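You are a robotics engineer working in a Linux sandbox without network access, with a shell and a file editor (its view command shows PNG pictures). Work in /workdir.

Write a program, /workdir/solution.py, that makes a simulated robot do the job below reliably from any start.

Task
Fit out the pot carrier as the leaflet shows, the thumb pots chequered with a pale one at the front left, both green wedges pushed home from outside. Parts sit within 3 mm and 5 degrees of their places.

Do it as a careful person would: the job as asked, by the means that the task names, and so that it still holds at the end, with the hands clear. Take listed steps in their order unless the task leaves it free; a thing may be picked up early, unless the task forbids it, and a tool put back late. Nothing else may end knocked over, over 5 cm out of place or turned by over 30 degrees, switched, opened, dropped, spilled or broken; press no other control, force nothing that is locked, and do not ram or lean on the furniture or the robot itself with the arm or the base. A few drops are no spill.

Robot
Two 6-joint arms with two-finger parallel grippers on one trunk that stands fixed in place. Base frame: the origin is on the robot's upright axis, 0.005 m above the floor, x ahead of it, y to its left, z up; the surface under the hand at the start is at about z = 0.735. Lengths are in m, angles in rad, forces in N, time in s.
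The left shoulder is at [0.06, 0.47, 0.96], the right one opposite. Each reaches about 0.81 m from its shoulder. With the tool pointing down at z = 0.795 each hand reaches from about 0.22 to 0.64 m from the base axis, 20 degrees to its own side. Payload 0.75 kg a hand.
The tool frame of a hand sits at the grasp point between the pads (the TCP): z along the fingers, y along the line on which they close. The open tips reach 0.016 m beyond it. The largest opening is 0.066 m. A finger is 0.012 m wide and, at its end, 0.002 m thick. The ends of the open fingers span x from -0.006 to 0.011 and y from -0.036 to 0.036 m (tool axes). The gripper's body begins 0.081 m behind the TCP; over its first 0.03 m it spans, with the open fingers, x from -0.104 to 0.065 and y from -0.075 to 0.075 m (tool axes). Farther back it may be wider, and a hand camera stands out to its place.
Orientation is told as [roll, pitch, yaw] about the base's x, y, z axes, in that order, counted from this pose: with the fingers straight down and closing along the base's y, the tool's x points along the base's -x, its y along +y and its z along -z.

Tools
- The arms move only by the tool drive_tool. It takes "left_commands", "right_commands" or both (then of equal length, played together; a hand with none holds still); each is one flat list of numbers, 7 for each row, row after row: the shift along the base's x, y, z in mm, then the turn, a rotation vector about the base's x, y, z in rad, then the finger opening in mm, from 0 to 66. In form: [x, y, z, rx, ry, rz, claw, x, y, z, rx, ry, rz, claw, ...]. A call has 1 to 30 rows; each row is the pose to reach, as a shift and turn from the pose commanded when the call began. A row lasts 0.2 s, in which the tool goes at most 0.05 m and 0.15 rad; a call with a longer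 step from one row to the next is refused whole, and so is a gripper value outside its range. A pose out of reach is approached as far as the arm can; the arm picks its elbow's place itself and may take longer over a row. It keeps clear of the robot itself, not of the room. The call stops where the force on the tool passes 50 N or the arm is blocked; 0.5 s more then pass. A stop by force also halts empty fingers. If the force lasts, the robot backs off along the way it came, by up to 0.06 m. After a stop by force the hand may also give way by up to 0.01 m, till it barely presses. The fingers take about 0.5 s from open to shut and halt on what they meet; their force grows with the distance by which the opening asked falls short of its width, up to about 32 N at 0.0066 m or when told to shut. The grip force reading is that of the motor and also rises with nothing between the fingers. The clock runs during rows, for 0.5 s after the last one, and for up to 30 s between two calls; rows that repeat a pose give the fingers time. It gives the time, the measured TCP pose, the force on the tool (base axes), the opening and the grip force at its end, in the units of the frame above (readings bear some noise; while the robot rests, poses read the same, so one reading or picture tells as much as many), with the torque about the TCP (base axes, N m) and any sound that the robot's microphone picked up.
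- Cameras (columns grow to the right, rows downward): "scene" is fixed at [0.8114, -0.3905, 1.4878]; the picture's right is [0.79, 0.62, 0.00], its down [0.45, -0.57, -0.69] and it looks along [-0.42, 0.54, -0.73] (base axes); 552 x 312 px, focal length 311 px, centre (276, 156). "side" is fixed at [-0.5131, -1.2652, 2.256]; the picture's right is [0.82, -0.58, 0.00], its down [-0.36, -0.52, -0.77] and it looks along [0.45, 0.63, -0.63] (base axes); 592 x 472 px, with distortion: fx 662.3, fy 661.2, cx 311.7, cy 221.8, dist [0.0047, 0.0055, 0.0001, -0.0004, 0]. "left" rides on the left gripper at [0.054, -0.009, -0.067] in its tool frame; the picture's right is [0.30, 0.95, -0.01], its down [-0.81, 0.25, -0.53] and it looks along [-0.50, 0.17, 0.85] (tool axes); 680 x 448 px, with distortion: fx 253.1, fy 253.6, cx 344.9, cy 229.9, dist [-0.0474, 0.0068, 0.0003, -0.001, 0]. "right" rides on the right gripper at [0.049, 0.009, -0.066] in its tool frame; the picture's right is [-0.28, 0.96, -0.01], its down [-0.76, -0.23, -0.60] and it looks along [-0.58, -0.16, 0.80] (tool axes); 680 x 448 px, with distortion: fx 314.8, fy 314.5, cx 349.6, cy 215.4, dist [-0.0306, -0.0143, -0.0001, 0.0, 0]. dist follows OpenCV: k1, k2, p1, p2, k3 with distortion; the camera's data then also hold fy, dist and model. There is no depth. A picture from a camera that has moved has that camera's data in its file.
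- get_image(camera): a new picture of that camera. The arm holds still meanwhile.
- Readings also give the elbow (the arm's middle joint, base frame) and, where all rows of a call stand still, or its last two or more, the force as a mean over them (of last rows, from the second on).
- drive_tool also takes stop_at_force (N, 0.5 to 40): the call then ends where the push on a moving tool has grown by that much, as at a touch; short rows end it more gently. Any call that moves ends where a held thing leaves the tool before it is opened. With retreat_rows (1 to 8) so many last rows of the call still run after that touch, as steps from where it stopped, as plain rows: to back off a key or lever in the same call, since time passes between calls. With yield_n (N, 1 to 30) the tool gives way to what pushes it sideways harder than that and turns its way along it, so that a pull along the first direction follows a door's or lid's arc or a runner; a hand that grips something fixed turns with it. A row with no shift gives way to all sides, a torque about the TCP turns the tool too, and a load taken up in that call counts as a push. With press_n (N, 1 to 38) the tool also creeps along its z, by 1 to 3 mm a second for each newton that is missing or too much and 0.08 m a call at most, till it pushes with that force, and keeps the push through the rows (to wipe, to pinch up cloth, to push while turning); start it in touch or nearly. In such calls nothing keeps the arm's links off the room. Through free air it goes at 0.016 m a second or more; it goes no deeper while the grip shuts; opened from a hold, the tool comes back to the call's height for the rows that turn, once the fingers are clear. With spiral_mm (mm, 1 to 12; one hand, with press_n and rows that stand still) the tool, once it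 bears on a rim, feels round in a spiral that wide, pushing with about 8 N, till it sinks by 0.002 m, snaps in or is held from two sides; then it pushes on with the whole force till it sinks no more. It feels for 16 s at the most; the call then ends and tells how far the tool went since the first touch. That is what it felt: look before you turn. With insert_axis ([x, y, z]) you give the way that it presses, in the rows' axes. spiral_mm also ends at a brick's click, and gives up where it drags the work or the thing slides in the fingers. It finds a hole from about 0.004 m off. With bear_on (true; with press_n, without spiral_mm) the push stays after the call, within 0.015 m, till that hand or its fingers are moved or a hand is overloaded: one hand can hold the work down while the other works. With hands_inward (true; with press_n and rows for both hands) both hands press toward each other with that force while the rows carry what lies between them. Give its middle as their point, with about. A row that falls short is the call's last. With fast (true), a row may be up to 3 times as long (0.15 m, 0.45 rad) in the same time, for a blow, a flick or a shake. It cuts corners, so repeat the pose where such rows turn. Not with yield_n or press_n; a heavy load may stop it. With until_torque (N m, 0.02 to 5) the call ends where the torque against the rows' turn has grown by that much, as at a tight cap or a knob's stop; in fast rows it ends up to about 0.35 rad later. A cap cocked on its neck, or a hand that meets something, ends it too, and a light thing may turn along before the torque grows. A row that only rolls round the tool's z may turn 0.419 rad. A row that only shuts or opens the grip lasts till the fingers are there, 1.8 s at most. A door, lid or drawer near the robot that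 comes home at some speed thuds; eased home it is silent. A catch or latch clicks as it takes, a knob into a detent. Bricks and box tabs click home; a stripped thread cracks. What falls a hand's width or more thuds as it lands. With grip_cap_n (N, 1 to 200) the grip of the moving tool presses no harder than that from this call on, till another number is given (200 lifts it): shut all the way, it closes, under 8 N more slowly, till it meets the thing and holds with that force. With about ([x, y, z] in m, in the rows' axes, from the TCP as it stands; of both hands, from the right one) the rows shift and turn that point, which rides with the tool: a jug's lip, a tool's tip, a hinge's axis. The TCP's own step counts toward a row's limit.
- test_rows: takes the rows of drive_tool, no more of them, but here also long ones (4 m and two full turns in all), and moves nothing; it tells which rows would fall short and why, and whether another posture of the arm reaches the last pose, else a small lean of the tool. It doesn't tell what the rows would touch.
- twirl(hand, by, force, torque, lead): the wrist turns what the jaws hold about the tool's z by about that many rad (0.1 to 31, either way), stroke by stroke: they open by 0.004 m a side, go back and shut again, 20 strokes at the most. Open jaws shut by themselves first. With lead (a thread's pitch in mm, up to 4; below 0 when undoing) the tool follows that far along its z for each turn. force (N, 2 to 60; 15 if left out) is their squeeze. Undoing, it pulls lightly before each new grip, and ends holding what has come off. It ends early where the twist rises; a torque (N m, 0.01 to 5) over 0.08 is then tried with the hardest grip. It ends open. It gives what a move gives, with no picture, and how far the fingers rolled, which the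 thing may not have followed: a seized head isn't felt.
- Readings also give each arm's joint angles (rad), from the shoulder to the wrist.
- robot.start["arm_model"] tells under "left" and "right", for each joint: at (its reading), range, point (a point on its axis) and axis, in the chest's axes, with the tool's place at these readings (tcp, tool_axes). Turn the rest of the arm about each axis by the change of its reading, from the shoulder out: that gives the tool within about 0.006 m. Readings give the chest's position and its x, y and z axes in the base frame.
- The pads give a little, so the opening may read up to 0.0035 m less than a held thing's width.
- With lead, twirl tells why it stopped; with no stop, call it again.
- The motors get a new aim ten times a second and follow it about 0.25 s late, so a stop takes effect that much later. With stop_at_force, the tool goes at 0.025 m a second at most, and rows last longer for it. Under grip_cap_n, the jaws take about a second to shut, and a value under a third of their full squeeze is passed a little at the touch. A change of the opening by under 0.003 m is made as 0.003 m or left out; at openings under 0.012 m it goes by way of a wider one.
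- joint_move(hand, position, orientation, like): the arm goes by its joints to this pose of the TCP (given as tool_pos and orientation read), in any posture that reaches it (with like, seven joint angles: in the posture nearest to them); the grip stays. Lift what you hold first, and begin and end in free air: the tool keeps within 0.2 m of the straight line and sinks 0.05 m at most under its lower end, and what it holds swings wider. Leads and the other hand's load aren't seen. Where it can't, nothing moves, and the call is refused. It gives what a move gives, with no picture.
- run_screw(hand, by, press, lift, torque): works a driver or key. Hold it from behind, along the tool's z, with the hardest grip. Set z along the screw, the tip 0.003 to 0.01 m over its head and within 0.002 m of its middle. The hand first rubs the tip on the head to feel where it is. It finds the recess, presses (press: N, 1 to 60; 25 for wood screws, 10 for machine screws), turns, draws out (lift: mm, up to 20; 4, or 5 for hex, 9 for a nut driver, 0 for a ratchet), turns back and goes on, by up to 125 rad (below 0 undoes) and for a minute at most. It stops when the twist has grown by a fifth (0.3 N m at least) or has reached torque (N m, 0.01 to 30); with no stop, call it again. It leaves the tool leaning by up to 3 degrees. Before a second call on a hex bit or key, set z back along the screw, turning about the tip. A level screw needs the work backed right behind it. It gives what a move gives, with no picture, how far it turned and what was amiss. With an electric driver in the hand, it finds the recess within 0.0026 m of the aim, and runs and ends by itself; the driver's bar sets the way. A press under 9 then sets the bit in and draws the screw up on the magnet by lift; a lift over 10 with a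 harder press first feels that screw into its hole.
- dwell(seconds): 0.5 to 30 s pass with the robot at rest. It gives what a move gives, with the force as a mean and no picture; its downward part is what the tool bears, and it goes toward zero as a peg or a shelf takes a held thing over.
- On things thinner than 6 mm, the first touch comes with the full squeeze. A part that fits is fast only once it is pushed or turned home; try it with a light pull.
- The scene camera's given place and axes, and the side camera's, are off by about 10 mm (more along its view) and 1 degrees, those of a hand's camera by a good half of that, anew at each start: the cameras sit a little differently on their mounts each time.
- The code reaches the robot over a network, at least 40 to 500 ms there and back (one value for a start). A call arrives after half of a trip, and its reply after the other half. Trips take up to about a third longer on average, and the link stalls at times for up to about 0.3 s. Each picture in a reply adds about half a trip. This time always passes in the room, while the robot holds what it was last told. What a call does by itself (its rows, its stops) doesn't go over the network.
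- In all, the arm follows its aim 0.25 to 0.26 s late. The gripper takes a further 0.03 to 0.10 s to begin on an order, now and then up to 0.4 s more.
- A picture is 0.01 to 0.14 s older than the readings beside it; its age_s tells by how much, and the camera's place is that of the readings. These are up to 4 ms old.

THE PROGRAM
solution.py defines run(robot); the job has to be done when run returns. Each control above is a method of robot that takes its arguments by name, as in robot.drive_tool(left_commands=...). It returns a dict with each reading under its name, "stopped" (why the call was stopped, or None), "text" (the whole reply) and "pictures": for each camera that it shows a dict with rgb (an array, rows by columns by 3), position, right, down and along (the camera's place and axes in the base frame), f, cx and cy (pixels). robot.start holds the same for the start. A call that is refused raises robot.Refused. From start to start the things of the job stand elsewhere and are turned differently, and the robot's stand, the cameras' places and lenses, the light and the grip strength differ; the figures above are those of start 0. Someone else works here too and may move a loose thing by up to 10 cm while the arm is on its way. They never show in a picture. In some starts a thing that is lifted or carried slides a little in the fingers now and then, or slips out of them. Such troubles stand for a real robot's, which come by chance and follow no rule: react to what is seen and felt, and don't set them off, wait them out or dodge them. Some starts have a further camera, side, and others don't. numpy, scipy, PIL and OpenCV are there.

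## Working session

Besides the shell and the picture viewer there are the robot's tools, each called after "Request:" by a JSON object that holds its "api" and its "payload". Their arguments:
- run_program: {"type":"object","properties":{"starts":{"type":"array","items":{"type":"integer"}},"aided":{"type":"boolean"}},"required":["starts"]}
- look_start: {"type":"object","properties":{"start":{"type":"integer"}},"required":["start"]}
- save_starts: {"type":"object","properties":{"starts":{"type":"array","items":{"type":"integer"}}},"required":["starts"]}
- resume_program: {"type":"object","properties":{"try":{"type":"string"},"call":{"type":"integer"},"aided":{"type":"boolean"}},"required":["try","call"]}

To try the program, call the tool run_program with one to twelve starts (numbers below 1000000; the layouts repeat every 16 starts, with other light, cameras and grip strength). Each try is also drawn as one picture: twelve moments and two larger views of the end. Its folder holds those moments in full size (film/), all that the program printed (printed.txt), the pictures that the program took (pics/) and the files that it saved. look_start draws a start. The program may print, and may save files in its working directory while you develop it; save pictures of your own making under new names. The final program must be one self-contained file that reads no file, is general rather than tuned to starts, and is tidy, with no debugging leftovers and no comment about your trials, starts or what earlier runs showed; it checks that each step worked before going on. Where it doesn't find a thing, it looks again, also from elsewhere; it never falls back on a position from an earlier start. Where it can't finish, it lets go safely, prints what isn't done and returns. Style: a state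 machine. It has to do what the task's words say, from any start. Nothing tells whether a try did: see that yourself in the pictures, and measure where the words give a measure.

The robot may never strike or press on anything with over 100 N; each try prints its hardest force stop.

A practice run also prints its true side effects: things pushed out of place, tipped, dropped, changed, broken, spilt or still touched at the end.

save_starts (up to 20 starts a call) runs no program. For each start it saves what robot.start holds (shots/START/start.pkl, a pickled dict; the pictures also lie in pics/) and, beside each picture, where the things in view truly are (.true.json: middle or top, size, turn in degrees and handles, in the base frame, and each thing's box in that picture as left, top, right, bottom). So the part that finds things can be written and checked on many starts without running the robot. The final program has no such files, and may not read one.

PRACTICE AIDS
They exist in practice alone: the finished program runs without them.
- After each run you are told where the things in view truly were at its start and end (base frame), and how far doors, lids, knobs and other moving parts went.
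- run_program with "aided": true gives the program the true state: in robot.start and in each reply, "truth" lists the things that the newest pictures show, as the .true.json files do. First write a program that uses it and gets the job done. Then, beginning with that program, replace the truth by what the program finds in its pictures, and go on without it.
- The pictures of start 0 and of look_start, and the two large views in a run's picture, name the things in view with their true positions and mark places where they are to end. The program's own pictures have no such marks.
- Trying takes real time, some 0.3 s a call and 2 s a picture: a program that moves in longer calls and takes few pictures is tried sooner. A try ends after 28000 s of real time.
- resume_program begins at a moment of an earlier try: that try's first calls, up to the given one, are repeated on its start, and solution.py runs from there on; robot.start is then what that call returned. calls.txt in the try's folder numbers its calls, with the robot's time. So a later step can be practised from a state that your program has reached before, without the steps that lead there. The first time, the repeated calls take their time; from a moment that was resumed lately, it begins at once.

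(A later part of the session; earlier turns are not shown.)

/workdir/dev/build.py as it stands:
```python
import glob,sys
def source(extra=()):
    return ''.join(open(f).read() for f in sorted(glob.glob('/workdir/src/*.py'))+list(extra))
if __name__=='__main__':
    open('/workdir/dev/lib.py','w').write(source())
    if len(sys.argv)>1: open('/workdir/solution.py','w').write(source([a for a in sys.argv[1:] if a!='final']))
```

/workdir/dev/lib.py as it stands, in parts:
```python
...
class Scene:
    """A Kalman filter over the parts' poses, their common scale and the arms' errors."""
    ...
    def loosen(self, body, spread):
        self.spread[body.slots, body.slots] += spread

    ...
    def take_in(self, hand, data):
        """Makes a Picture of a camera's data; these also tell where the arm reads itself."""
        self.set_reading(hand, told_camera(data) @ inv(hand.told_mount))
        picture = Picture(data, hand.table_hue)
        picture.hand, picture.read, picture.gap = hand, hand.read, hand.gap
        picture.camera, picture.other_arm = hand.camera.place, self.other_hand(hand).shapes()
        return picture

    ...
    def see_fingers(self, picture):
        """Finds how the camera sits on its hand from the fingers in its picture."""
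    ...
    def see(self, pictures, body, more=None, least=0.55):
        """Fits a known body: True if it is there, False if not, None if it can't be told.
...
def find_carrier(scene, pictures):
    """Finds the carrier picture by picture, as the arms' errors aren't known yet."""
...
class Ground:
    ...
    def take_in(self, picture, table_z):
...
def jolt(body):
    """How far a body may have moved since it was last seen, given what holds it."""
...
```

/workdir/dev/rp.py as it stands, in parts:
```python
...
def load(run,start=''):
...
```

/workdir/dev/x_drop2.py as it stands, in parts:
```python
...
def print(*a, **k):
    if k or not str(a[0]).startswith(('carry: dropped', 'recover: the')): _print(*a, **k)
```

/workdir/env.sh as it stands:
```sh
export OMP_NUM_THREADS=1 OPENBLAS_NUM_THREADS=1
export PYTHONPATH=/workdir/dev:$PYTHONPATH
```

```bash
cd /workdir && cat src/c_vision.py && cat src/e_space.py
```

```text
# ---------------------------------------------------------------- pictures

BINS = 8


def as_bytes(shares):
    return np.uint8(np.clip(shares, 0, 1) * 255)


def oriented_edges(colour, cap=0.07):
    """For each of BINS directions, how strongly the colour changes that way and no other."""
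    logs = np.log(colour + 25)
    gx, gy = cv2.Sobel(logs, -1, 1, 0, scale=1 / 8), cv2.Sobel(logs, -1, 0, 1, scale=1 / 8)
    ones = np.ones((1, 3), np.float32)
    xx, xy, yy = (cv2.transform(p, ones) for p in (gx * gx, gx * gy, gy * gy))
    maps = []
    for angle in np.arange(BINS) * np.pi / BINS:
        c, s = float(np.cos(angle)), float(np.sin(angle))
        across = np.maximum(xx * (c * c) + xy * (2 * c * s) + yy * (s * s), 0)
        lead = np.sqrt(across) - 1.5 * np.sqrt(np.maximum(xx + yy - across, 0))
        maps.append(as_bytes((lead - 0.015) / cap))
    return maps


def bin_of(normals):
    return np.round(np.arctan2(normals[..., 1], normals[..., 0]) / np.pi * BINS).astype(int) % BINS


class Lens:
    def __init__(self, data):
        self.size = np.array(np.shape(data["rgb"])[1::-1])
        self.focal = np.array([data["f"], data.get("fy", data["f"])])
        self.centre = np.array([data["cx"], data["cy"]]) - 0.5
        self.dist = np.array(data.get("dist", np.zeros(5)), float)

    def project(self, points):
        """Pixels of points that are given in the camera's axes."""
        z = np.maximum(points[..., 2], 1e-3)
        x, y = points[..., 0] / z, points[..., 1] / z
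        rr = np.minimum(x * x + y * y, 3.5)
        k1, k2, p1, p2, k3 = (float(k) for k in self.dist)
        gain = 1 + rr * (k1 + rr * (k2 + rr * k3))
        bent = 2 * np.clip(p1 * y + p2 * x, -0.02, 0.02)
        return (np.stack([x * (gain + bent) + p2 * rr, y * (gain + bent) + p1 * rr], -1)
                * self.focal + self.centre)

    def rays(self, pixels):
        """Directions in the camera's axes."""
        flat = ((np.reshape(pixels, (-1, 1, 2)) - self.centre) / self.focal).astype(float)
        flat = cv2.undistortPoints(flat, np.eye(3), self.dist)[:, 0]
        return np.c_[flat, np.ones(len(flat))]

    def inside(self, pixels, margin=4):
        return ((pixels > margin) & (pixels < self.size - 1 - margin)).all(-1)


class Picture(Lens):
    """One picture of a hand camera, and what in it has the table's colour."""

    def __init__(self, data, table_hue=None):
        super().__init__(data)
        rgb = np.asarray(data["rgb"], np.float32)
        self.hand = self.read = self.gap = self.camera = self.other_arm = None
        self.colour = cv2.GaussianBlur(rgb, (0, 0), 0.6)
        soft = cv2.GaussianBlur(rgb, (0, 0), 1.1)
        self.grain = 1.5 * np.median(np.abs(self.colour - soft)[::3, ::3]) + 0.1
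        logs, self.level = np.log(soft + 8), soft[..., 1].copy()
        self.red, yellowness = logs[..., 0] - logs[..., 1], logs[..., 1] - logs[..., 2]
        self.table_hue = table_hue or self._table_hue(yellowness)
        red, yellow, grey = self.table_hue
        cool = np.clip((0.72 - (self.red - red) / max(grey - red, 0.1)) / 0.25, 0, 1)
        green = np.clip((yellowness - yellow - 0.17) / 0.1, 0, 1)
        lit = np.clip((self.level - 15) / 15, 0, 1)
        self.table = cool * (1 - green) * lit
        level = soft.max(2)
        usual = np.average(level[::4, ::4], weights=self.table[::4, ::4] + 0.001)
        warmth = self.red - grey + 0.5 * (yellowness - yellow)
        self.stuff = {"green": as_bytes(cool * green * lit), "wood": as_bytes((warmth - 0.06) / 0.08),
                      "black": as_bytes(np.clip((1.2 - level / usual) / 0.2, 0, 1) * (1 - self.table)),
                      "any": as_bytes(1 - self.table)}
        self._edge_maps = {}

    def _table_hue(self, yellowness):
        """The table's hue, as the least red in view, and the redness of plain grey."""
        lit = self.level > 40
        cool = lit & (self.red < np.percentile(self.red[lit], 10) + 0.09)
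        red, yellow = float(np.median(self.red[cool])), float(np.median(yellowness[cool]))
        plain = (self.level > 70) & (self.red > red + 0.1)
        plain &= yellowness <= np.percentile(yellowness[plain], 25) + 0.05
        return red, yellow, float(np.median(self.red[plain]))

    def pixels(self, world_points):
        return self.project(apply(inv(self.camera), world_points))

    @staticmethod
    def sample(image, pixels):
        grid = np.asarray(pixels, np.float32)
        flat = grid.ndim == 2
        out = cv2.remap(image, grid[None] if flat else grid, None, cv2.INTER_LINEAR,
                        borderMode=cv2.BORDER_REPLICATE)
        return out[0] if flat else out

    def paleness(self, world_points):
        """Grows with the brightness of these points against the table, and falls with redness."""
        pixels, level = self.pixels(world_points), self.level
        rows, columns = np.indices(level.shape)[:, ::4, ::4]
        apart = np.hypot(columns - pixels[:, 0].mean(), rows - pixels[:, 1].mean())
        near = self.table[::4, ::4] / (1 + (apart / 100) ** 4) + 1e-9
        bright = np.percentile(self.sample(level, pixels), 85) + 1
        return (np.log(bright / np.average(level[::4, ::4], weights=near))
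                - 2 * (np.median(self.sample(self.red, pixels)) - self.table_hue[2]))

    def edge_maps(self, blur):
        if 0 not in self._edge_maps:
            self._edge_maps[0] = oriented_edges(cv2.GaussianBlur(self.colour, (0, 0), 0.92))
        if blur not in self._edge_maps:
            kernel = np.ones((2 * int(blur * 0.6) + 1,) * 2, np.uint8)
            self._edge_maps[blur] = np.array([cv2.GaussianBlur(cv2.dilate(m, kernel), (0, 0), blur)
                                              for m in self._edge_maps[0]])
        return self._edge_maps[blur]

    def steps_across(self, pixels, normals, reach):
        """Colour steps along each normal: their distances and how sure each is.

        The normals point out of the part, so a step with table behind it is not the part's.
        """
        at = np.arange(-reach - 2, reach + 1.01, 0.5)
        lines = pixels[:, None] + normals[:, None] * at[:, None]
        side = normals[:, None, ::-1] * (1, -1)
        colour = sum(self.sample(self.colour, lines + k * side) for k in (-1.3, 0, 1.3)) / 3
        slope = np.linalg.norm(colour[:, 2:] - colour[:, :-2], axis=2)
        before, peak, after = slope[:, 2:-2], slope[:, 3:-1], slope[:, 4:]
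        level = colour[:, 4:-2].mean(2) + 25
        sure = np.clip((peak - 2.2 * self.grain - 0.025 * level) / (0.13 * level), 0, 1)
        sure *= (peak >= before) & (peak > after)
        sure *= 1 - 0.9 * self.sample(self.table, lines[:, :-6])
        places = at[4:-2] + 0.25 * np.clip((before - after) / (before - 2 * peak + after - 1e-6),
                                           -1, 1)
        best = np.argsort(-sure, axis=1)[:, :4]
        return np.take_along_axis(places, best, 1), np.take_along_axis(sure, best, 1)


# ---------------------------------------------------------------- fitting a solid to a picture

class EdgeFit:
    """Fits one solid to one picture.

    A step has seven numbers: a shift and a turn in the solid's own axes, and a change of scale.
    """

    PIXEL_VARIANCE = 0.7 ** 2
    BEVEL = 0.3 * MM

    def __init__(self, picture, solid, seen_as, scale, screens=(), usable=None):
        self.picture, self.solid, self.seen_as, self.scale = picture, solid, seen_as, scale
        self.screens = screens
        self.usable = np.ones(len(solid.points), bool) if usable is None else usable
        self.step = np.zeros(7)
        self.share = self.snug = self.merit = 0.0
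        self.chosen = self._visible(self.step)
        self.count = len(self.chosen)
        self.information, self.pull, self.stiffness = np.zeros((7, 7)), np.zeros(7), None

    def _placed(self, step, chosen):
        place, scale = nudged(self.seen_as, step[:6]), self.scale + step[6]
        points = apply(place, self.solid.points[chosen] * scale)
        pixels = self.picture.project(points)
        along = self.solid.along[chosen] @ place[:3, :3].T
        return place, scale, points, pixels, self.picture.project(points + along * MM) - pixels

    def _visible(self, step, most=420):
        solid, chosen = self.solid, np.flatnonzero(self.usable)
        place, scale, points, pixels, along = self._placed(step, chosen)
        density = solid.rank[chosen] / (np.linalg.norm(along, axis=1) + 1e-9)
        shown = self.picture.inside(pixels) & (points[:, 2] > 0.02) & (density < 0.45)
        if shown.sum() > 3 * most:
            shown &= density < np.sort(density[shown])[3 * most]
        chosen, points, density = chosen[shown], points[shown], density[shown]
        lifted = solid.points[chosen] + solid.outward[chosen] * 0.1 * MM
        free = solid.hit(inv(place)[:3, 3] / scale, lifted) > (9 if solid.outline_only else 1)
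        for shape, grown in self.screens:
            nearer = points[free] - unit(points[free]) * (1.5 * MM + 2 * grown)
            free[free] = ~shape.hides(np.zeros(3), nearer, grown)
        return chosen[free][np.argsort(density[free])[:most]]

    def _linearised(self, step, chosen):
        """Pixels, outward normals, and how far a step moves each pixel along its normal."""
        place, scale, points, pixels, along = self._placed(step, chosen)
        normals = unit(along[:, ::-1] * (-1, 1))
        moved = self.picture.project(points[:, None] + place[:3, :3].T * 1e-5) - pixels[:, None]
        slope = (moved * normals[:, None]).sum(2) / 1e-5
        sign = np.where((slope * self.solid.outward[chosen]).sum(1) < 0, -1, 1)[:, None]
        slope, own = slope * sign, self.solid.points[chosen]
        rows = np.c_[slope, np.cross(own * scale, slope), (slope * own).sum(1)]
        return pixels, normals * sign, rows

    def _rough_scores(self, steps, chosen, bins, blur):
        own = (self.solid.points[chosen] * (self.scale + steps[:, 6, None, None]))
        turns = self.seen_as[:3, :3] @ Rotation.from_rotvec(steps[:, 3:6]).as_matrix()
        points = own @ turns.transpose(0, 2, 1) + apply(self.seen_as, steps[:, :3])[:, None]
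        pixels = self.picture.project(points.astype(np.float32))
        at = np.clip(pixels + 0.5, 0, self.picture.size - 1).astype(int)
        return self.picture.edge_maps(blur)[bins, at[..., 1], at[..., 0]].mean(1) / 255

    def _search(self, spread, rows, normals):
        """A few distinct steps within the spread at which edges line up roughly."""
        random = np.random.default_rng(0)
        chosen, bins = self.chosen[:110], bin_of(normals[:110])
        root = np.linalg.cholesky(spread)
        sizes, axes = np.linalg.svd(rows @ root / np.sqrt(len(rows)), full_matrices=False)[1:]
        root = root @ axes.T
        blurs = [b for b in (5, 2.5, 1.2) if b < sizes[0] * 0.7] or [1.2]
        number = int(np.clip(25 * np.prod(np.maximum(1, 1.5 * sizes / blurs[0])), 150, 4000))
        tries = random.normal(size=(number, 7)) * np.where(sizes > 0.4 * blurs[0], 1.3, 0.2)
        for blur in np.repeat(blurs, 2):
            scores = (self._rough_scores(tries @ root.T, chosen, bins, blur)
                      - 0.002 * (tries ** 2).sum(1))
            tries, kept = tries[np.argsort(-scores)[:200]], []
            while len(tries) and len(kept) < 8:
                kept.append(tries[0])
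                tries = tries[np.linalg.norm((tries - tries[0]) * sizes, axis=1) > 1.3 * blur]
            jolts = random.normal(size=(40, 1, 7)) * np.minimum(0.45 * blur / (sizes + 1e-9), 0.5)
            jolts[0] = 0
            tries = (np.array(kept) + jolts).reshape(-1, 7)
        return np.array(kept[:3]) @ root.T

    def _refined(self, step, stiffness, first_reach):
        chosen = self._visible(step) if step.any() else self.chosen
        if len(chosen) < 12:
            return None
        for reach, widths in ((first_reach, (first_reach / 2, first_reach / 3, 1.0)),
                              (2.5, (0.9, 0.7, 0.7))):
            pixels, normals, rows = self._linearised(step, chosen)
            places, sure = self.picture.steps_across(pixels, normals, reach)
            blur = np.hypot(1, self.BEVEL * np.linalg.norm(rows[:, :3], axis=1, keepdims=True))
            places, rows = places / blur, rows / blur
            change, each = np.zeros(7), np.arange(len(rows))
            for width in widths:
                misses = places - (rows @ change)[:, None]
                weights = sure / (1 + (misses / width) ** 2) ** 2
                best = weights.argmax(1)
                weighted = rows.T * weights[each, best] / self.PIXEL_VARIANCE
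                information = weighted @ rows
                pull = weighted @ places[each, best]
                change = np.linalg.solve(information + stiffness, pull - stiffness @ step)
            pull = pull + information @ step
            step = step + change
        misses = places - (rows @ change)[:, None]
        met = (np.minimum(1, 4 * sure) * np.clip(2 - np.abs(misses) / 0.7, 0, 1)).max(1)
        ways = np.abs(self.solid.along[chosen]).argmax(1)
        share = np.average(met, weights=(np.bincount(ways)[ways] + 8.0) ** -0.6)
        snug = (np.minimum(1, 4 * sure) * np.exp(-2 * misses ** 2)).max(1).mean()
        merit = share - step @ stiffness @ step / (60 + 2 * len(chosen))
        return merit, share, snug, step, information, pull, len(chosen)

    def solve(self, spread):
        """Finds the best step, given the covariance of the steps that are to be expected."""
        if self.count < 12:
            return self
        spread = spread + np.eye(7) * 1e-11
        _, normals, rows = self._linearised(np.zeros(7), self.chosen)
        doubt = np.percentile(np.sqrt(((rows @ spread) * rows).sum(1)), 90)
        starts = [np.zeros(7)] + (list(self._search(spread, rows, normals)) if doubt > 1.6 else [])
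        self.stiffness = np.linalg.inv(spread)
        found = [f for f in (self._refined(s, self.stiffness, 4.0) for s in starts) if f]
        if found:
            (self.merit, self.share, self.snug, self.step, self.information, self.pull,
             self.count) = max(found, key=lambda f: f[0])
        return self


# ---------------------------------------------------------------- free space and viewpoints

class Ground:
    """How high something may stand on each spot, judging by where bare table was seen."""

    CELL, CORNER = 0.01, np.array([0.0, -0.6])
    LEVELS = (0.23, 0.17, 0.12, 0.08, 0.05, 0.025, 0.0)

    def __init__(self, own_width):
        self.wall = np.array([0, 1, 0, -own_width])
        self.spots = np.stack(np.mgrid[:100, :150], -1) * self.CELL + self.CORNER
        own_room = (self.spots[..., 0] < 0.27) & (np.abs(self.spots[..., 1]) < own_width)
        self.height = np.where(own_room, 0.06, 0.26)
        self.seen_past = np.zeros(own_room.shape, bool)

    def take_in(self, picture, table_z):
        bare = cv2.erode(picture.table, np.ones((3, 3)))
        for level in self.LEVELS:
            points = np.dstack([self.spots, np.full(self.height.shape, table_z + level)])
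            pixels = picture.pixels(points)
            near = np.linalg.norm(points - picture.camera[:3, 3], axis=2) < 0.7
            free = near & picture.inside(pixels) & (picture.sample(bare, pixels) > 0.7)
            self.height[free] = np.minimum(self.height[free], level)
            self.seen_past |= free & (level < 0.1)

    def cells(self, points):
        cells = np.round((points[..., :2] - self.CORNER) / self.CELL).astype(int)
        cells = np.clip(cells, 0, np.array(self.height.shape) - 1)
        return cells[..., 0], cells[..., 1]

    def table_top(self):
        """The cells within the outline of all the bare table that was seen."""
        bare = cv2.morphologyEx(np.uint8(self.height == 0), cv2.MORPH_OPEN, np.ones((3, 3)))
        return cv2.fillConvexPoly(bare, cv2.convexHull(cv2.findNonZero(bare)), 1) > 0

    def in_the_open(self, spots, margin):
        """Whether each spot is on the table, with bare table showing close by."""
        near = ndimage.distance_transform_edt(~self.seen_past) * self.CELL <= margin
        return (near & ndimage.binary_dilation(self.table_top()))[self.cells(spots)]

    def find_wall(self):
        """Takes the table's left edge for the foot of a wall."""
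        top = self.table_top()
        ends = [row[inside][-1] for row, inside in zip(self.spots, top) if inside.sum() > 30]
        ends = np.float32([end for end in ends if 0.4 < end[0] < 0.8])
        dx, dy, x, y = cv2.fitLine(ends, cv2.DIST_L1, 0, 0.001, 0.001).ravel()
        normal = np.array([-dy, dx, 0]) * np.sign(dx)
        if normal[1] > 0.97:
            self.wall = np.r_[normal, -normal @ (x, y, 0) - self.CELL / 2]

    def under(self, shape):
        cells = np.int32(np.c_[self.cells(shape.corners())][:, ::-1])
        mask = np.zeros(self.height.shape, np.uint8)
        return cv2.fillConvexPoly(mask, cv2.convexHull(cells), 1) > 0

    def room(self, shapes):
        """How far each cell is from these shapes and from anything else that isn't bare table."""
        free = self.table_top() & (self.height == 0)
        for shape in shapes:
            free &= ~self.under(shape)
        return ndimage.distance_transform_edt(free) * self.CELL

    def account_for(self, shape, level):
        """Where a known thing stands, nothing unseen is higher than this level."""
        under = ndimage.binary_dilation(self.under(shape), iterations=2)
        self.height[under] = np.minimum(self.height[under], level)
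        self.seen_past |= under

    def risk(self, shape, table_z):
        """The share of a shape that lies where something unseen may stand."""
        points = shape.outline()
        return np.mean(points[:, 2] - table_z < self.height[self.cells(points)])


def room_for(scene, shapes, others, most):
    """How far these shapes stay from the others, the table, the wall and the robot's trunk."""
    corners, wall = np.concatenate([shape.corners() for shape in shapes]), scene.ground.wall
    most = min(most, corners[:, 2].min() - scene.table_z, -(corners @ wall[:3]).max() - wall[3])
    return clearance(shapes, others + [scene.trunk], most)


def cheapest(options, further_cost):
    """The best of (cost, option) pairs, where the rest of the cost is slow to work out."""
    best, least = None, np.inf
    for cost, option in sorted(options, key=lambda pair: pair[0]):
        if cost >= least:
            break
        cost += further_cost(option)
        if cost < least:
            best, least = option, cost
    return least, best


def over_bare_table(scene, arm):
    """A tool pose close by that has the held part, turned as it is, just over bare table."""
    tool, part, ground = arm.hand.place, scene.held_by(arm.hand), scene.ground
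    others, options = scene.shapes([part]), []
    lowest = min(shape.corners()[:, 2].min() for shape in arm.shapes(tool))
    for spot in ground.spots[ground.room(others) > 0.06]:
        way = spot - part.place[:2, 3]
        goal = shifted(tool, (*way, scene.table_z + 0.02 - lowest))
        options.append((10 * np.hypot(*way) + arm.chain.strain(goal), goal))

    def further_cost(goal):
        shapes = arm.shapes(goal)
        is_free = room_for(scene, shapes, others, 0.02) > 0.015
        return 30 * ground.risk(shapes[2], scene.table_z) if is_free else np.inf

    return cheapest(options, further_cost)[1]


SIGHT_LINE = 20 * DEG


def viewpoint(scene, arm, points, distance, slant, but=(), keep_off=(), unlike=(), floor=0.0,
              facing=None):
    """A tool pose from which the hand's camera sees the points, from a new side if it can."""
    hand, middle, mount = arm.hand, points.mean(0), arm.hand.camera.local
    bearing = np.arctan2(*(middle - hand.chain.shoulder)[1::-1])
    options = []
    for turn, tip, roll, far in itertools.product(np.arange(-100, 101, 20), np.arange(0, 71, 14),
                                                  (-25, 0, 25), (1, 1.3, 1.7)):
        rot = (rot_z(bearing + turn * DEG) @ rot_x(roll * DEG)
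               @ rot_y(SIGHT_LINE - tip * DEG) @ DOWN)
        sight = rot @ rot_y(-SIGHT_LINE)[:, 2]
        tool = pose(middle - sight * distance * far - rot @ mount[:3, 3], rot)
        cost = hand.chain.strain(tool)
        if cost < np.inf and tool[2, 3] > scene.table_z + floor:
            cost += ((np.arccos(-sight[2]) / DEG - slant) / 25) ** 2 + abs(roll) / 80
            cost += 4 * (far - 1) + 0.2 * np.linalg.norm(hand.chain.joints(tool) - hand.q)
            cost += sum(2.5 * np.exp(-(np.linalg.norm(sight - unit(middle - eye)) / 0.45) ** 2)
                        for eye in unlike)
            if facing is not None:
                cost += (max(0, 0.6 - abs(sight @ facing)) / 0.2) ** 2
            options.append((cost, tool))
    things, screens = scene.shapes([scene.held_by(hand)]), scene.shapes(but)
    other = scene.other_hand(hand).shapes() + list(keep_off)

    def further_cost(tool):
        shapes, camera = arm.shapes(tool), tool @ mount
        if room_for(scene, shapes, things, 0.03) < 0.03 or clearance(shapes, other, 0.045) < 0.045:
            return np.inf
        hidden = ~hand.lens.inside(hand.lens.project(apply(inv(camera), points)), 12)
        for shape in shapes[:2] + shapes[4:] + screens + (list(keep_off) or other)[:4]:
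            hidden |= shape.hides(camera[:3, 3], points)
        return 10 * hidden.mean() + 30 * scene.ground.risk(shapes[2], scene.table_z)

    return cheapest(options, further_cost)[1]
```

```bash
cd /workdir && . ./env.sh && cat runs/049_start248/printed.txt | head -40; cat dev/hooks.py; cat dev/rec.py; cat dev/montc.py
```

```text
enter: the short divider can't be seen against the carrier
enter: the short divider can't be seen against the carrier
carry: the left arm was stopped on its way
recover: the short divider is not in the fingers
feed: the short divider can't be seen against the carrier
feed: the short divider can't be seen against the carrier
feed: the short divider can't be seen against the carrier
feed: the short divider can't be seen against the carrier
There is no way left to fit the left short divider.
Not done: left short divider, right short divider, sign, pale pot 1 at the front, pale pot 2 at the back, pale pot 3 at the front, pale pot 4 at the back, dark pot 1 at the back, dark pot 2 at the front, dark pot 3 at the back, dark pot 4 at the front, handle, left wedge, right wedge


# ---- dev hooks (logging only)
import pickle as _pk2, time as _tm2
_LOG = open('trace.txt', 'w'); _SN = open('snaps.pkl', 'wb'); _F = []
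def _say(*a): print(REC.n, *a, file=_LOG, flush=True)
def _wrap(cls, name, before=None, after=None):
    f = getattr(cls, name)
    def g(self, *a, **k):
        if before: before(self, *a, **k)
        r = f(self, *a, **k)
        if after: after(self, r, *a, **k)
        return r
    setattr(cls, name, g)
def _err(part, seat, scale):
    m = pose(part.solid.middle * scale); e = offset(seat.nearest(part.place, scale) @ m, part.place @ m)
    return '[%.1f %.1f %.1f | %.1f %.1f %.1f]' % (*e[:3] / MM, *e[3:] / DEG)
def _after_look(self, p, hand, *focus, wide=False, second=None):
    sc = self.scene; F = _F[0]
    fit = [b for b in sc.bodies if b.fits and b.fits[0].picture.n >= p.n]
    s = ' '.join('%s%s%s' % (b.kind[:2], '' if b.seen else '!', ','.join('%s%.0f/%d' % (f.picture.hand.name[0] if second else '', 100 * f.share, f.count) for f in b.fits)) for b in fit if b in focus or not b.seen or b.kind == 'stand' and not wide)
    m = F.move
    if m and m.part in focus:
        if F.state in ('approach', 'grip'):
            e = offset(m.grip.tool(m.part.place, m.slack) @ pose(PINCH), m.hand.place @ pose(PINCH)); s += ' tool[%.1f %.1f %.1f | %.1f %.1f %.1f]' % (*e[:3] / MM, *e[3:] / DEG)
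        elif m.seat: s += ' ' + _err(m.part, m.seat, sc.scale)
        if m.part.parent is m.hand:
            e = offset(pose(PINCH), m.part.local @ m.grip.local @ pose(PINCH)); s += ' in[%.1f %.1f %.1f | %.1f %.1f %.1f] gap %.1f' % (*e[:3] / MM, *e[3:] / DEG, m.hand.gap / MM)
        if F.carrier in focus: s += ' car %.1f %.1f %.1f' % (*F.carrier.place[:2, 3] / MM, yaw_of(F.carrier.place) / DEG)
    _say('  look', hand.name[0], s)
    for n, h in ((p.n, hand), (p.n + 1, second))[:2 if second else 1]: _pk2.dump(dict(n=n, scale=sc.scale, camera=h.camera.place, hands={h.name: (h.place, h.gap) for h in sc.hands.values()}, table_z=sc.table_z, bodies=[(b.kind, b.place, b in fit and b.seen) for b in sc.bodies]), _SN); _SN.flush()
_wrap(Arm, 'snap', after=lambda s, p: setattr(p, 'n', REC.n))
_wrap(Eyes, 'look', after=_after_look)
_wrap(Fitter, '__init__', after=lambda s, *a: _F.append(s))
def _state(name):
    def before(s):
        s.state = name; m = s.move
        _say(name.upper().replace('APPROACH', 'PICK'), *([s.seat and s.seat.name, '->', m.seat.name, m.hand.name, 'at', m.part.place[:3, 3].round(3), 'x %.0f tilt %.0f slack %.0f open %.0f' % (m.grip.point[0] / MM, np.arccos(np.clip(-m.grip.local[2, 2], -1, 1)) / DEG, m.slack / DEG, m.opening / MM)] if name == 'approach' else []), 'cpu %.0f' % _tm2.process_time())
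        if name in ('choose', 'finish', 'recover'):
            try: _pk2.dump(_plain(s), open('scene%04d.pkl' % REC.n, 'wb'))
            except Exception as e: _say('dump failed', e)
    return before
def _plain(s):
    sc = s.scene; g = sc.ground
    return dict(scale=sc.scale, table=sc.table.local, ground=dict(height=g.height.astype(np.float16), seen_past=g.seen_past, wall=g.wall),
                hands={n: dict(errors=h.errors, read=h.read, gap=h.gap, mount=h.camera.local, hue=h.table_hue) for n, h in sc.hands.items()},
                bodies=[(b.kind, b.place, getattr(b.parent, 'kind', None) or b.parent.name, b.shades, next((t.name for t in s.seats if t.part is b), None)) for b in sc.bodies], done=[t.name for t in s.done])
for _s in State:
    if hasattr(Fitter, _s.value): _wrap(Fitter, _s.value, before=_state(_s.value))
_wrap(Fitter, 'after_trouble', before=lambda s, st, t: _say('TROUBLE', t))
_wrap(Scene, '_fit_as_moved', after=lambda s, r, b, *a: r and _say('   moved', b.kind[:2], (r.step[:3] / MM).round(1), (r.step[3:6] / DEG).round(1)))
_wrap(Eyes, 'go_see', after=lambda s, r, h, *a, **k: r or _say('NOTE no viewpoint', h.name))
_wrap(Fitter, 'replan_put', before=lambda s: setattr(s, '_was', s.move.seat), after=lambda s, r: s._was is s.move.seat or _say('NOTE aside'))
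_wrap(Fitter, 'look_closer', before=lambda s, h, t, *a: _say('NOTE closer', t.name, _err(t.part, t, s.scene.scale)))
_wrap(Arm, 'dip', before=lambda s, *a: _say('  dip'))


# ---- dev recorder
import pickle as _pk, time as _tm, traceback as _tb
np.set_printoptions(suppress=True, linewidth=200)
class _Rec:
    def __init__(s, robot):
        s.r = robot; s.start = robot.start; s.Refused = robot.Refused; s.f = open('log.pkl', 'wb'); s.n = 0; s.wall = 0
        s.put('start', {}, robot.start)
    def put(s, name, kw, r):
        e = {k: v for k, v in r.items() if k != 'pictures'}
        e['pictures'] = {c: {k: v for k, v in p.items() if k != 'rgb'} for c, p in r.get('pictures', {}).items()}
        e.update(call=name, kw=kw, n=s.n); _pk.dump(e, s.f); s.f.flush()
    def __getattr__(s, name):
        def f(**kw):
            t = _tm.time(); s.n += 1; r = getattr(s.r, name)(**kw); s.wall += _tm.time() - t; s.put(name, kw, r); return r
        return f
_run = run
def run(robot):
    global REC
    REC = _Rec(robot); t = _tm.time()
    try: _run(REC)
    except Exception: print(_tb.format_exc()[-1500:])
    print('calls', REC.n, 'wall %.0f robot %.0f cpu %.0f' % (_tm.time() - t, REC.wall, _tm.process_time()))
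# montc.py run start first_call last_call step zoom cols : montage by call number -> v/a.png
import sys,glob,cv2,numpy as np
num=lambda f:int(f.split('/')[-1].split('_')[0])
fs=sorted(glob.glob('/workdir/runs/%03d_start%s/pics/*.png'%(int(sys.argv[1]),sys.argv[2])),key=num)
fs=[f for f in fs if int(sys.argv[3])<=num(f)<=int(sys.argv[4])][::int(sys.argv[5])]
z=float(sys.argv[6]);c=int(sys.argv[7]);ims=[]
for f in fs:
    im=cv2.resize(cv2.imread(f),(int(680*z),int(448*z)));cv2.putText(im,f.split('/')[-1][:-4],(3,15),0,.5,(0,255,255));ims.append(im)
while len(ims)%c: ims.append(ims[0]*0)
cv2.imwrite('/workdir/v/a.png',np.vstack([np.hstack(ims[i:i+c]) for i in range(0,len(ims),c)]));print(len(fs))
```

```bash
cd /workdir && . ./env.sh && cat > dev/track2.py <<'E'
# track2.py run start last : carrier's share in each picture of a final run
import sys,glob,json,pickle,cv2,numpy as np
sys.path.insert(0,'/workdir/dev')
from lib import *
run,st,last=int(sys.argv[1]),sys.argv[2],int(sys.argv[3])
num=lambda f:int(f.split('/')[-1].split('_')[0])
fs=[f for f in sorted(glob.glob('/workdir/runs/%03d_start%s/pics/*.png'%(run,st)),key=num) if 'left' in f or 'right' in f]
scene=Scene(pickle.load(open('/workdir/shots/%s/start.pkl'%st,'rb')))
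def pic(f):
    d=json.load(open(f[:-3]+'json'));d['rgb']=cv2.imread(f)[...,::-1].copy()
    return scene.take_in(scene.hands['left' if 'left' in f.split('/')[-1] else 'right'],d)
ps=[]
for f in fs[:12]:
    p=pic(f)
    if num(f)==0: scene.see_fingers(p);p.hand.table_hue=p.table_hue;print(f,p.table_hue,p.grain)
    ps.append(p);scene.ground.take_in(p,scene.table_z)
car=find_carrier(scene,ps);del ps
out=[]
for f in fs[12:]:
    if num(f)>last: break
    p=pic(f);p.other_arm=[]
    scene.loosen(car,jolt(car)/100)
    r=scene.see([p],car,jolt(car),0.35)
    if car.fits: out.append('%d%s:%.2f/%d'%(num(f),f.split('_')[-1][0],car.fits[0].share,car.fits[0].count))
print(' '.join(out))
E
python3 dev/build.py && timeout 500 python3 dev/track2.py 49 248 250
```

```text
/workdir/runs/049_start248/pics/000_left.png (-0.2509946823120117, 0.055077314376831055, 0.01717519760131836) 0.8349539
/workdir/runs/049_start248/pics/000_right.png (-0.12172055244445801, -0.07571887969970703, 0.1322474479675293) 1.077211
32l:0.21/257 35l:0.13/121 37l:0.17/73 41l:0.15/127 43l:0.32/420 48l:0.16/420 49r:0.78/420 57l:0.15/420 58r:0.80/420 61l:0.18/420 62r:0.78/420 65l:0.18/420 66r:0.79/420 68l:0.17/420 69r:0.75/420 75l:0.16/420 76r:0.77/420 78l:0.17/420 79r:0.74/420 82l:0.18/420 83r:0.76/420 85l:0.17/420 86r:0.82/420 90l:0.17/420 91r:0.84/420 109l:0.22/420 112l:0.15/420 113r:0.78/420 119l:0.16/420 120r:0.77/420 123l:0.17/420 124r:0.75/420 128l:0.16/420 129r:0.75/420 131l:0.17/420 132r:0.77/420 136l:0.19/420 137r:0.75/420 140l:0.19/420 141r:0.76/420 143l:0.19/420 144r:0.76/420 147l:0.23/420 148r:0.74/420 150l:0.23/420 151r:0.79/420 153l:0.26/420 154r:0.80/420 158l:0.20/420 159r:0.79/420 203l:0.16/420 206l:0.19/420 207r:0.85/420 214l:0.15/420 215r:0.80/420 217l:0.18/420 218r:0.84/420 220l:0.18/420 221r:0.80/420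 225l:0.18/420 228l:0.16/420 231l:0.21/420 232r:0.84/420 239l:0.15/420 240r:0.83/420 244l:0.16/420 249l:0.07/146
```

```bash
cd /workdir && . ./env.sh && python3 dev/montc.py 49 248 214 221 1 0.9 2 && cat src/f_arms.py
```

```text
6


# ---------------------------------------------------------------- moving the arms

OPEN = 0.066
OVER_ALL = 0.18
SWING = np.array([0.007, 0, 0.008, 0.008, 0, 0.012])
MOST_LAG = np.array([0.04, 0.075, 0.13, 0.2, 0.14, 0.2])


class Trouble(Exception):
    """A step didn't work out."""


class Arm:
    """Drives one hand. Poses are true ones, unless they are called readings or aims."""

    def __init__(self, robot, scene, hand):
        self.robot, self.scene, self.hand, self.chain = robot, scene, hand, hand.chain
        self.aim, self.claw, self.lag, self.fell_short = hand.read, OPEN, np.zeros(6), False
        self.rest = pose(self.chain.shoulder * (1, 0.85, 1) + (0.24, 0, 0.08), DOWN)

    def send(self, aims, first_claws=(), **options):
        """Plays the aims row by row; False if the arm was stopped."""
        claws = itertools.chain(first_claws, itertools.repeat(self.claw))
        while aims:
            aims = self.rows_through(aims)
            batch, aims = aims[:30], aims[30:]
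            rows = [[*(aim[:3, 3] - self.aim[:3, 3]) / MM,
                     *rot_log(aim[:3, :3] @ self.aim[:3, :3].T), next(claws) / MM] for aim in batch]
            options[self.hand.name + "_commands"] = np.ravel(rows).tolist()
            reply = self.robot.drive_tool(**options)
            self.take_readings(reply)
            self.fell_short = reply["stopped"] or "out of reach" in reply["text"]
            self.aim = self.hand.read if self.fell_short else batch[-1]
            if self.bend_elbow_back(reply) or reply["stopped"]:
                return False
        return True

    def take_readings(self, reply):
        for name, hand in self.scene.hands.items():
            hand.gap = reply[name + "_finger_gap"]
            self.scene.set_reading(hand, read_pose(reply, name))

    def bend_elbow_back(self, reply):
        """Brings the elbow to its proper side if it has sunk past straight; whether it had."""
        name = self.hand.name
        angles = np.array(reply[name + "_joint angles"])
        if angles[3] > UPPER_BEND:
            return False
        goal = self.chain.drawn_in(shifted(self.hand.read, UP * 0.03), 0.58)
        self.take_readings(self.robot.joint_move(
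            hand=name, position=goal[:3, 3].tolist(), orientation=reply[name + "_orientation"],
            like=(angles + (0, -0.35, 0, 0.7, 0, -0.35, 0)).tolist()))
        self.aim = goal
        return True

    def rows_through(self, aims):
        """The aims, with more put between them where a step is too long for one row."""
        rows = []
        for a, b in zip([self.aim] + aims, aims):
            way = offset(a, b)
            count = int(max(np.linalg.norm(way[:3]) / 0.048, np.linalg.norm(way[3:]) / 0.145)) + 1
            rows += [between(a, b, (k + 1) / count) for k in range(count)]
        return rows

    def play(self, q):
        """How far each joint's aim must lead it before friction lets it move."""
        reach = np.hypot(*(self.chain.tool(q)[:2, 3] - self.chain.shoulder[:2]))
        return np.array([2.3, 1 + 27 * reach, 4, 1.2, 2, 2]) / 1000

    def aim_for(self, q, push):
        return self.chain.drawn_in(self.chain.tool(q + self.lag + self.play(q) * push), 0.603)

    def learn_lag(self, wanted, gain):
        if not self.fell_short:
            self.lag = np.clip(self.lag + gain * (wanted - self.hand.q), -MOST_LAG, MOST_LAG)

    def follow(self, readings, touching=False, **options):
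        """Goes through the readings, with each joint's aim led by its play and its lag."""
        path = np.array([self.hand.q] + [self.chain.joints(r) for r in readings])
        steps = np.diff(path, axis=0)
        pushes = np.clip(np.r_[steps[:1], steps] / 0.002, -1, 1)
        aims = [self.aim_for(q, push) for q, push in zip(path, pushes)]
        if not self.send(aims, **options):
            return False
        if not touching:
            self.learn_lag(path[-1], 0.8 if np.abs(steps).sum() > 0.3 else 0.4)
        return True

    def glide(self, goal, step=0.012, **options):
        """Goes straight to a pose."""
        return self.follow(self.line(self.hand.place, goal, step) or [self.hand.read], **options)

    def hop(self, goal, way):
        """Backs off along a way and comes onto a pose, each joint from the same side as ever.

        Friction then leaves much the same error each time, which the lag makes up for. Joints that
        a descent would leave at rest are swung.
        """
        hand, shares, swung = self.hand, np.array([1, 1, 1, 1, 1, 0.77, 0.54, 0.23, 0]), way[2] > 0.5
        back = way * 0.013 if swung else way * 0.01 + UP * 0.002
        path = np.array([self.chain.joints(hand.reading_for(shifted(goal, back * share)))
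                         for share in shares])
        push = np.clip((path[-1] - path[0]) / 0.002, -1, 1) * ((0, 1, 1, 0, 1, 0) if swung else 1)
        path[2:] += np.outer(shares[2:], SWING * swung)
        self.send_all([self.aim_for(q, push if k > 3 else -push) for k, q in enumerate(path)])
        miss = np.linalg.norm((goal - hand.place)[:3, 3])
        self.learn_lag(path[-1], np.interp(miss / MM, (1.5, 4), (0.35, 0.9)))

    def dip(self, depth, way):
        """Goes straight on after a hop; a swung waist is eased so that friction holds it."""
        arm = self.hand.read[:3, 3] - self.chain.shoulder
        ease = np.cross(UP, arm) * 0.6 * self.play(self.hand.q)[0] * way[2]
        self.send_all([shifted(self.aim, ease - way * depth * share) for share in (0.6, 1)])

    def send_all(self, aims):
        if not self.send(aims):
            raise Trouble(f"the {self.hand.name} arm was stopped")

    def shapes(self, tool):
        held = self.scene.held_by(self.hand)
        load = [self.scene.shape(held, tool @ held.local)] if held else []
        return self.chain.shapes(tool, max(self.hand.gap, self.claw)) + load

    def _way_to(self, goal):
        """Readings along the lowest way that is free: up, across by the joints, and down."""
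        scene, hand, chain = self.scene, self.hand, self.chain
        things, arm = scene.shapes([scene.held_by(hand)]), scene.other_hand(hand).shapes()
        ends = [hand.place, goal]

        def room(tool):
            shapes = self.shapes(tool)
            return min(room_for(scene, shapes, things, 0.03), clearance(shapes, arm, 0.045) / 1.5)

        def wanted(tool):
            ways = [np.linalg.norm((tool - end)[:2, 3]) + 0.1 * np.linalg.norm(offset(tool, end)[3:])
                    for end in ends]
            return min(0.03, *(0.7 * r + 0.3 * way for r, way in zip(rooms, ways)))

        rooms = [room(end) for end in ends]
        far = np.linalg.norm((goal - hand.place)[:2, 3]) > 0.07
        least = max(self.above(end)[2, 3] for end in ends) if far else min(goal[2, 3], hand.place[2, 3])
        pulls = [(self.rest - end)[:3, 3] * (0.4, 0.4, 0) for end in ends]
        heights = least + np.array([0, 0.03, 0.06, 0.11, 0.17, 0.24])
        for care, drawn, height in itertools.product((1, 0.5), np.ndindex(2, 2), heights):
            tops = [shifted(end, UP * max(0, height - end[2, 3]) + pull * share)
                    for end, pull, share in zip(ends, pulls, drawn)]
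            a, b = (chain.joints(chain.within_reach(hand.reading_for(top), 0.595)) for top in tops)
            count = int(np.abs((b - a) * (2, 2, 2, 1, 1, 1)).max() / 0.12) + 1
            way = (self.line(ends[0], tops[0], 0.03)
                   + [chain.tool(q) for q in np.linspace(a, b, count + 1)[1:]]
                   + self.line(tops[1], ends[1], 0.03))
            if all(room(tool) >= care * wanted(tool) - 0.002 for tool in map(hand.true_pose, way)):
                return way
        return None

    def line(self, start, goal, step):
        way = offset(start, goal)
        count = int(np.ceil((np.linalg.norm(way[:3]) + 0.15 * np.linalg.norm(way[3:])) / step - 1e-6))
        return [self.chain.within_reach(self.hand.reading_for(between(start, goal, (k + 1) / count)))
                for k in range(count)]

    def travel(self, goal):
        """Goes through free air; False if no way is free."""
        way = self._way_to(goal)
        if way and not self.follow(way):
            raise Trouble(f"the {self.hand.name} arm was stopped on its way")
        return way is not None

    def reach(self, goal):
        if not self.travel(goal):
            raise Trouble(f"the {self.hand.name} arm has no free way")

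    def above(self, tool):
        """The pose over this one at which the hand and its load are higher than any part."""
        lowest = min(shape.corners()[:, 2].min() for shape in self.shapes(tool))
        lift = max(0, self.scene.table_z + OVER_ALL - lowest)
        return self.chain.within_reach(shifted(tool, UP * lift), 0.585)

    def rise(self):
        top = self.above(self.hand.place)
        if top[2, 3] > self.hand.place[2, 3] + 0.015:
            self.glide(top, 0.03)

    def go_above(self, goal):
        self.reach(self.above(goal))

    def park(self):
        """Goes to rest; False if no way is free."""
        return np.linalg.norm(offset(self.hand.place, self.rest)) < 0.1 or self.travel(self.rest)

    def open_aloft(self, opening):
        """Has the fingers go to this opening during the next move, once they are in free air."""
        if opening > self.claw:
            self.rise()
        self.claw = opening

    def set_claw(self, opening):
        self.claw = opening
        self.send([self.aim] * 4)

    def ease_open(self, opening):
        """Opens the fingers by small steps, so that they flick nothing away."""
        self.claw = opening
        self.send([self.aim] * 6, opening - np.array([9.6, 6.4, 3.2]) * MM)

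    def snap(self):
        name = self.hand.name
        return self.scene.take_in(self.hand, self.robot.get_image(camera=name)["pictures"][name])
```

View /workdir/v/a.png

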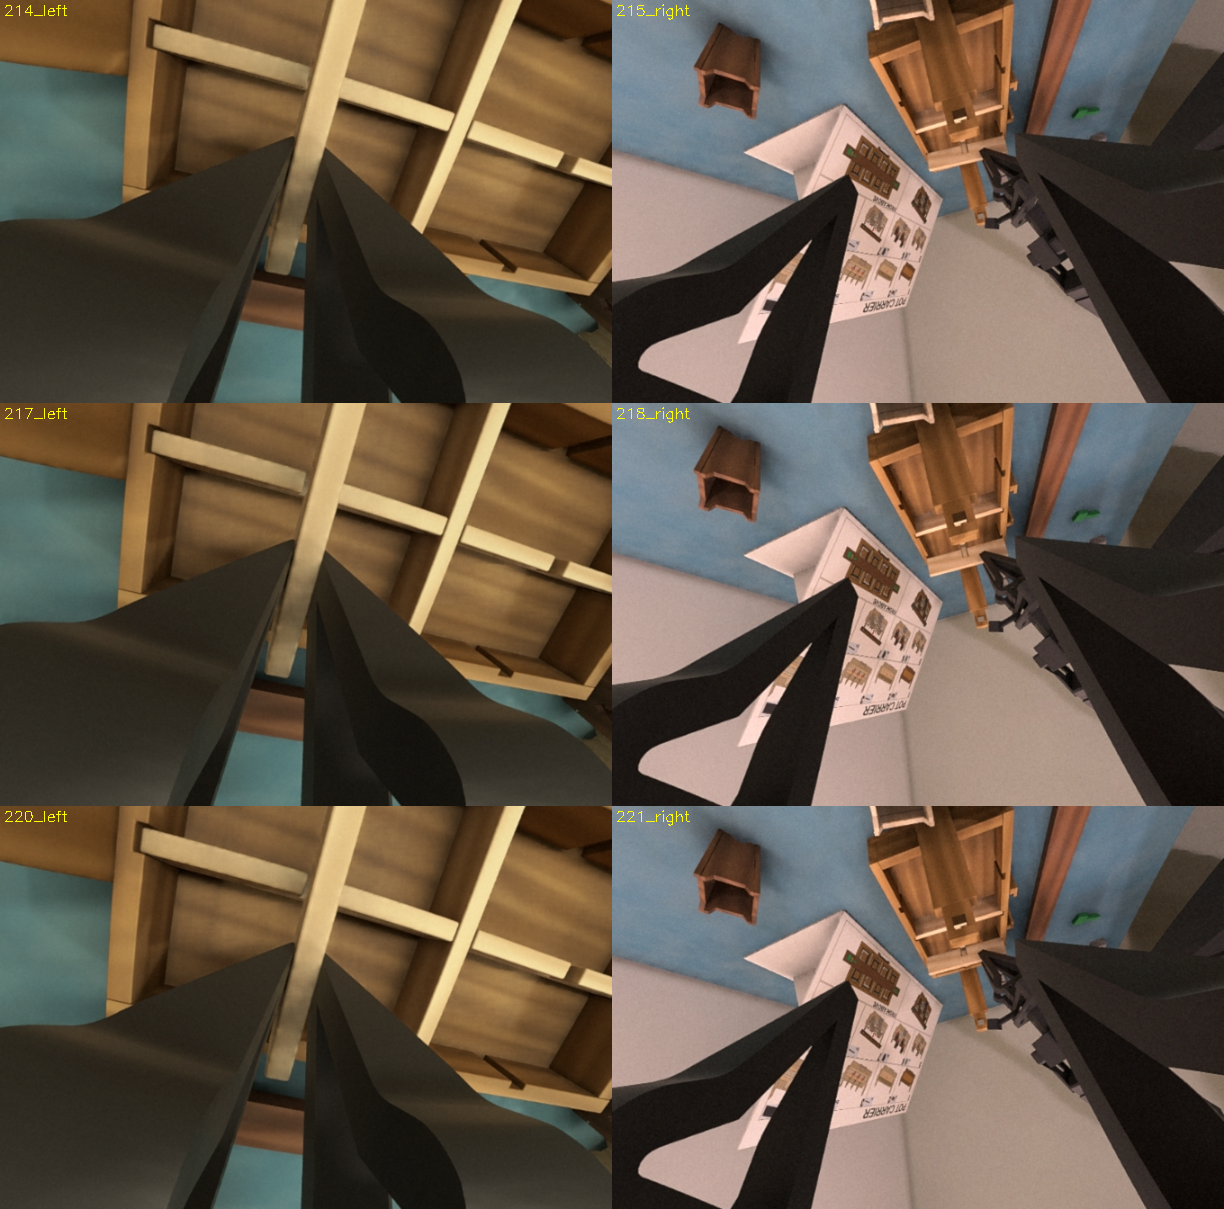

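```bash
cd /workdir && . ./env.sh && ls runs | tail -30 | tr '\n' ' '; cat dev/t_one.py; head -c 600 runs/049_start251/calls.txt; ls runs/*/scene*.pkl | awk -F/ '{print $2}' | sort | uniq -c | tail -40 | awk '{printf "%s:%s ",$2,$1}'; df -h /workdir | tail -1
```

```text
039_start146 039_start148 039_start149 039_start150 039_start153 039_start157 039_start159 040_start240 040_start241 040_start242 040_start243 040_start244 040_start245 040_start246 040_start247 042_start245 043_start245 044_start245 045_start245 046_start245 047_start245 048_start245 049_start248 049_start249 049_start250 049_start251 049_start252 049_start253 049_start254 049_start255 # t_one.py run start n : plan the next move from a dumped scene
from t_plan import *
def load_scene(run,s,n):
    d=pickle.load(open(glob.glob(f'/workdir/runs/{int(run):03d}_start{s}/scene{int(n):04d}.pkl')[0],'rb'));sc=from_plain(int(s),d)
    seat=[t for t in leaflet_steps(sc.of_kind('carrier')[0]) if t.name not in d['done']][0]
    sh=[np.median(b.shades) for b in sc.of_kind('pot') if b.shades];mid=(max(sh)+min(sh))/2
    return sc,seat,[b for b in sc.of_kind(seat.kind) if b.seat in(None,seat.name) and (seat.pale is None or (np.median(b.shades)>mid)==seat.pale)]
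if __name__=='__main__':
  sc,seat,parts=load_scene(*sys.argv[1:4])
  for k in range(3):
    t=time.time();c,m=plan_move(sc,parts,seat);print(seat.name,round(c,1),'%.1fs'%(time.time()-t))
    if not m: break
    T=m.seat.places(sc.scale)[m.twin];print(' ',m.part.kind,m.hand.name,m.seat.name,m.purpose,(m.grip.point/MM).round(),m.grip.local[:3,2].round(2),(offset(m.part.place,T)*1000).round())
    if m.seat is seat: break
    m.part.local=inv(m.part.parent.place)@T
1 6.6 s drive_tool
2 10.9 s drive_tool
3 11.0 s get_image
4 15.8 s drive_tool
5 15.9 s get_image
6 19.9 s drive_tool
7 20.0 s get_image
8 24.6 s drive_tool
9 24.7 s get_image
10 27.1 s drive_tool
11 27.3 s get_image
12 30.9 s drive_tool
13 31.0 s get_image
14 35.4 s drive_tool
15 39.0 s drive_tool
16 39.1 s get_image
17 43.4 s drive_tool
18 43.5 s get_image
19 46.9 s drive_tool
20 47.0 s get_image
21 51.1 s drive_tool
22 51.3 s get_image
23 87.3 s drive_tool
24 89.7 s drive_tool
25 89.8 s get_image
26 92.0 s drive_tool
27 92.0 s get_image
28 93.9 s drive_tool
29 94.0 s get_image
30 95.9 s driv027_start111:9 027_start115:11 027_start98:7 028_start109:23 028_start111:11 028_start115:9 028_start98:6 029_start109:12 029_start111:5 029_start115:5 029_start98:5 030_start116:30 030_start117:35 030_start118:37 030_start119:29 030_start120:29 030_start121:29 030_start122:29 030_start125:26 032_start129:91 032_start130:51 032_start132:42 032_start134:47 032_start137:33 032_start139:44 034_start140:47 034_start141:36 034_start142:39 034_start143:49 034_start145:57 034_start147:55 039_start144:25 039_start146:49 039_start148:31 039_start149:27 039_start150:40 039_start153:30 039_start157:23 039_start159:27 048_start245:27 /dev/vda        252G   26G   56G  32% /
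```

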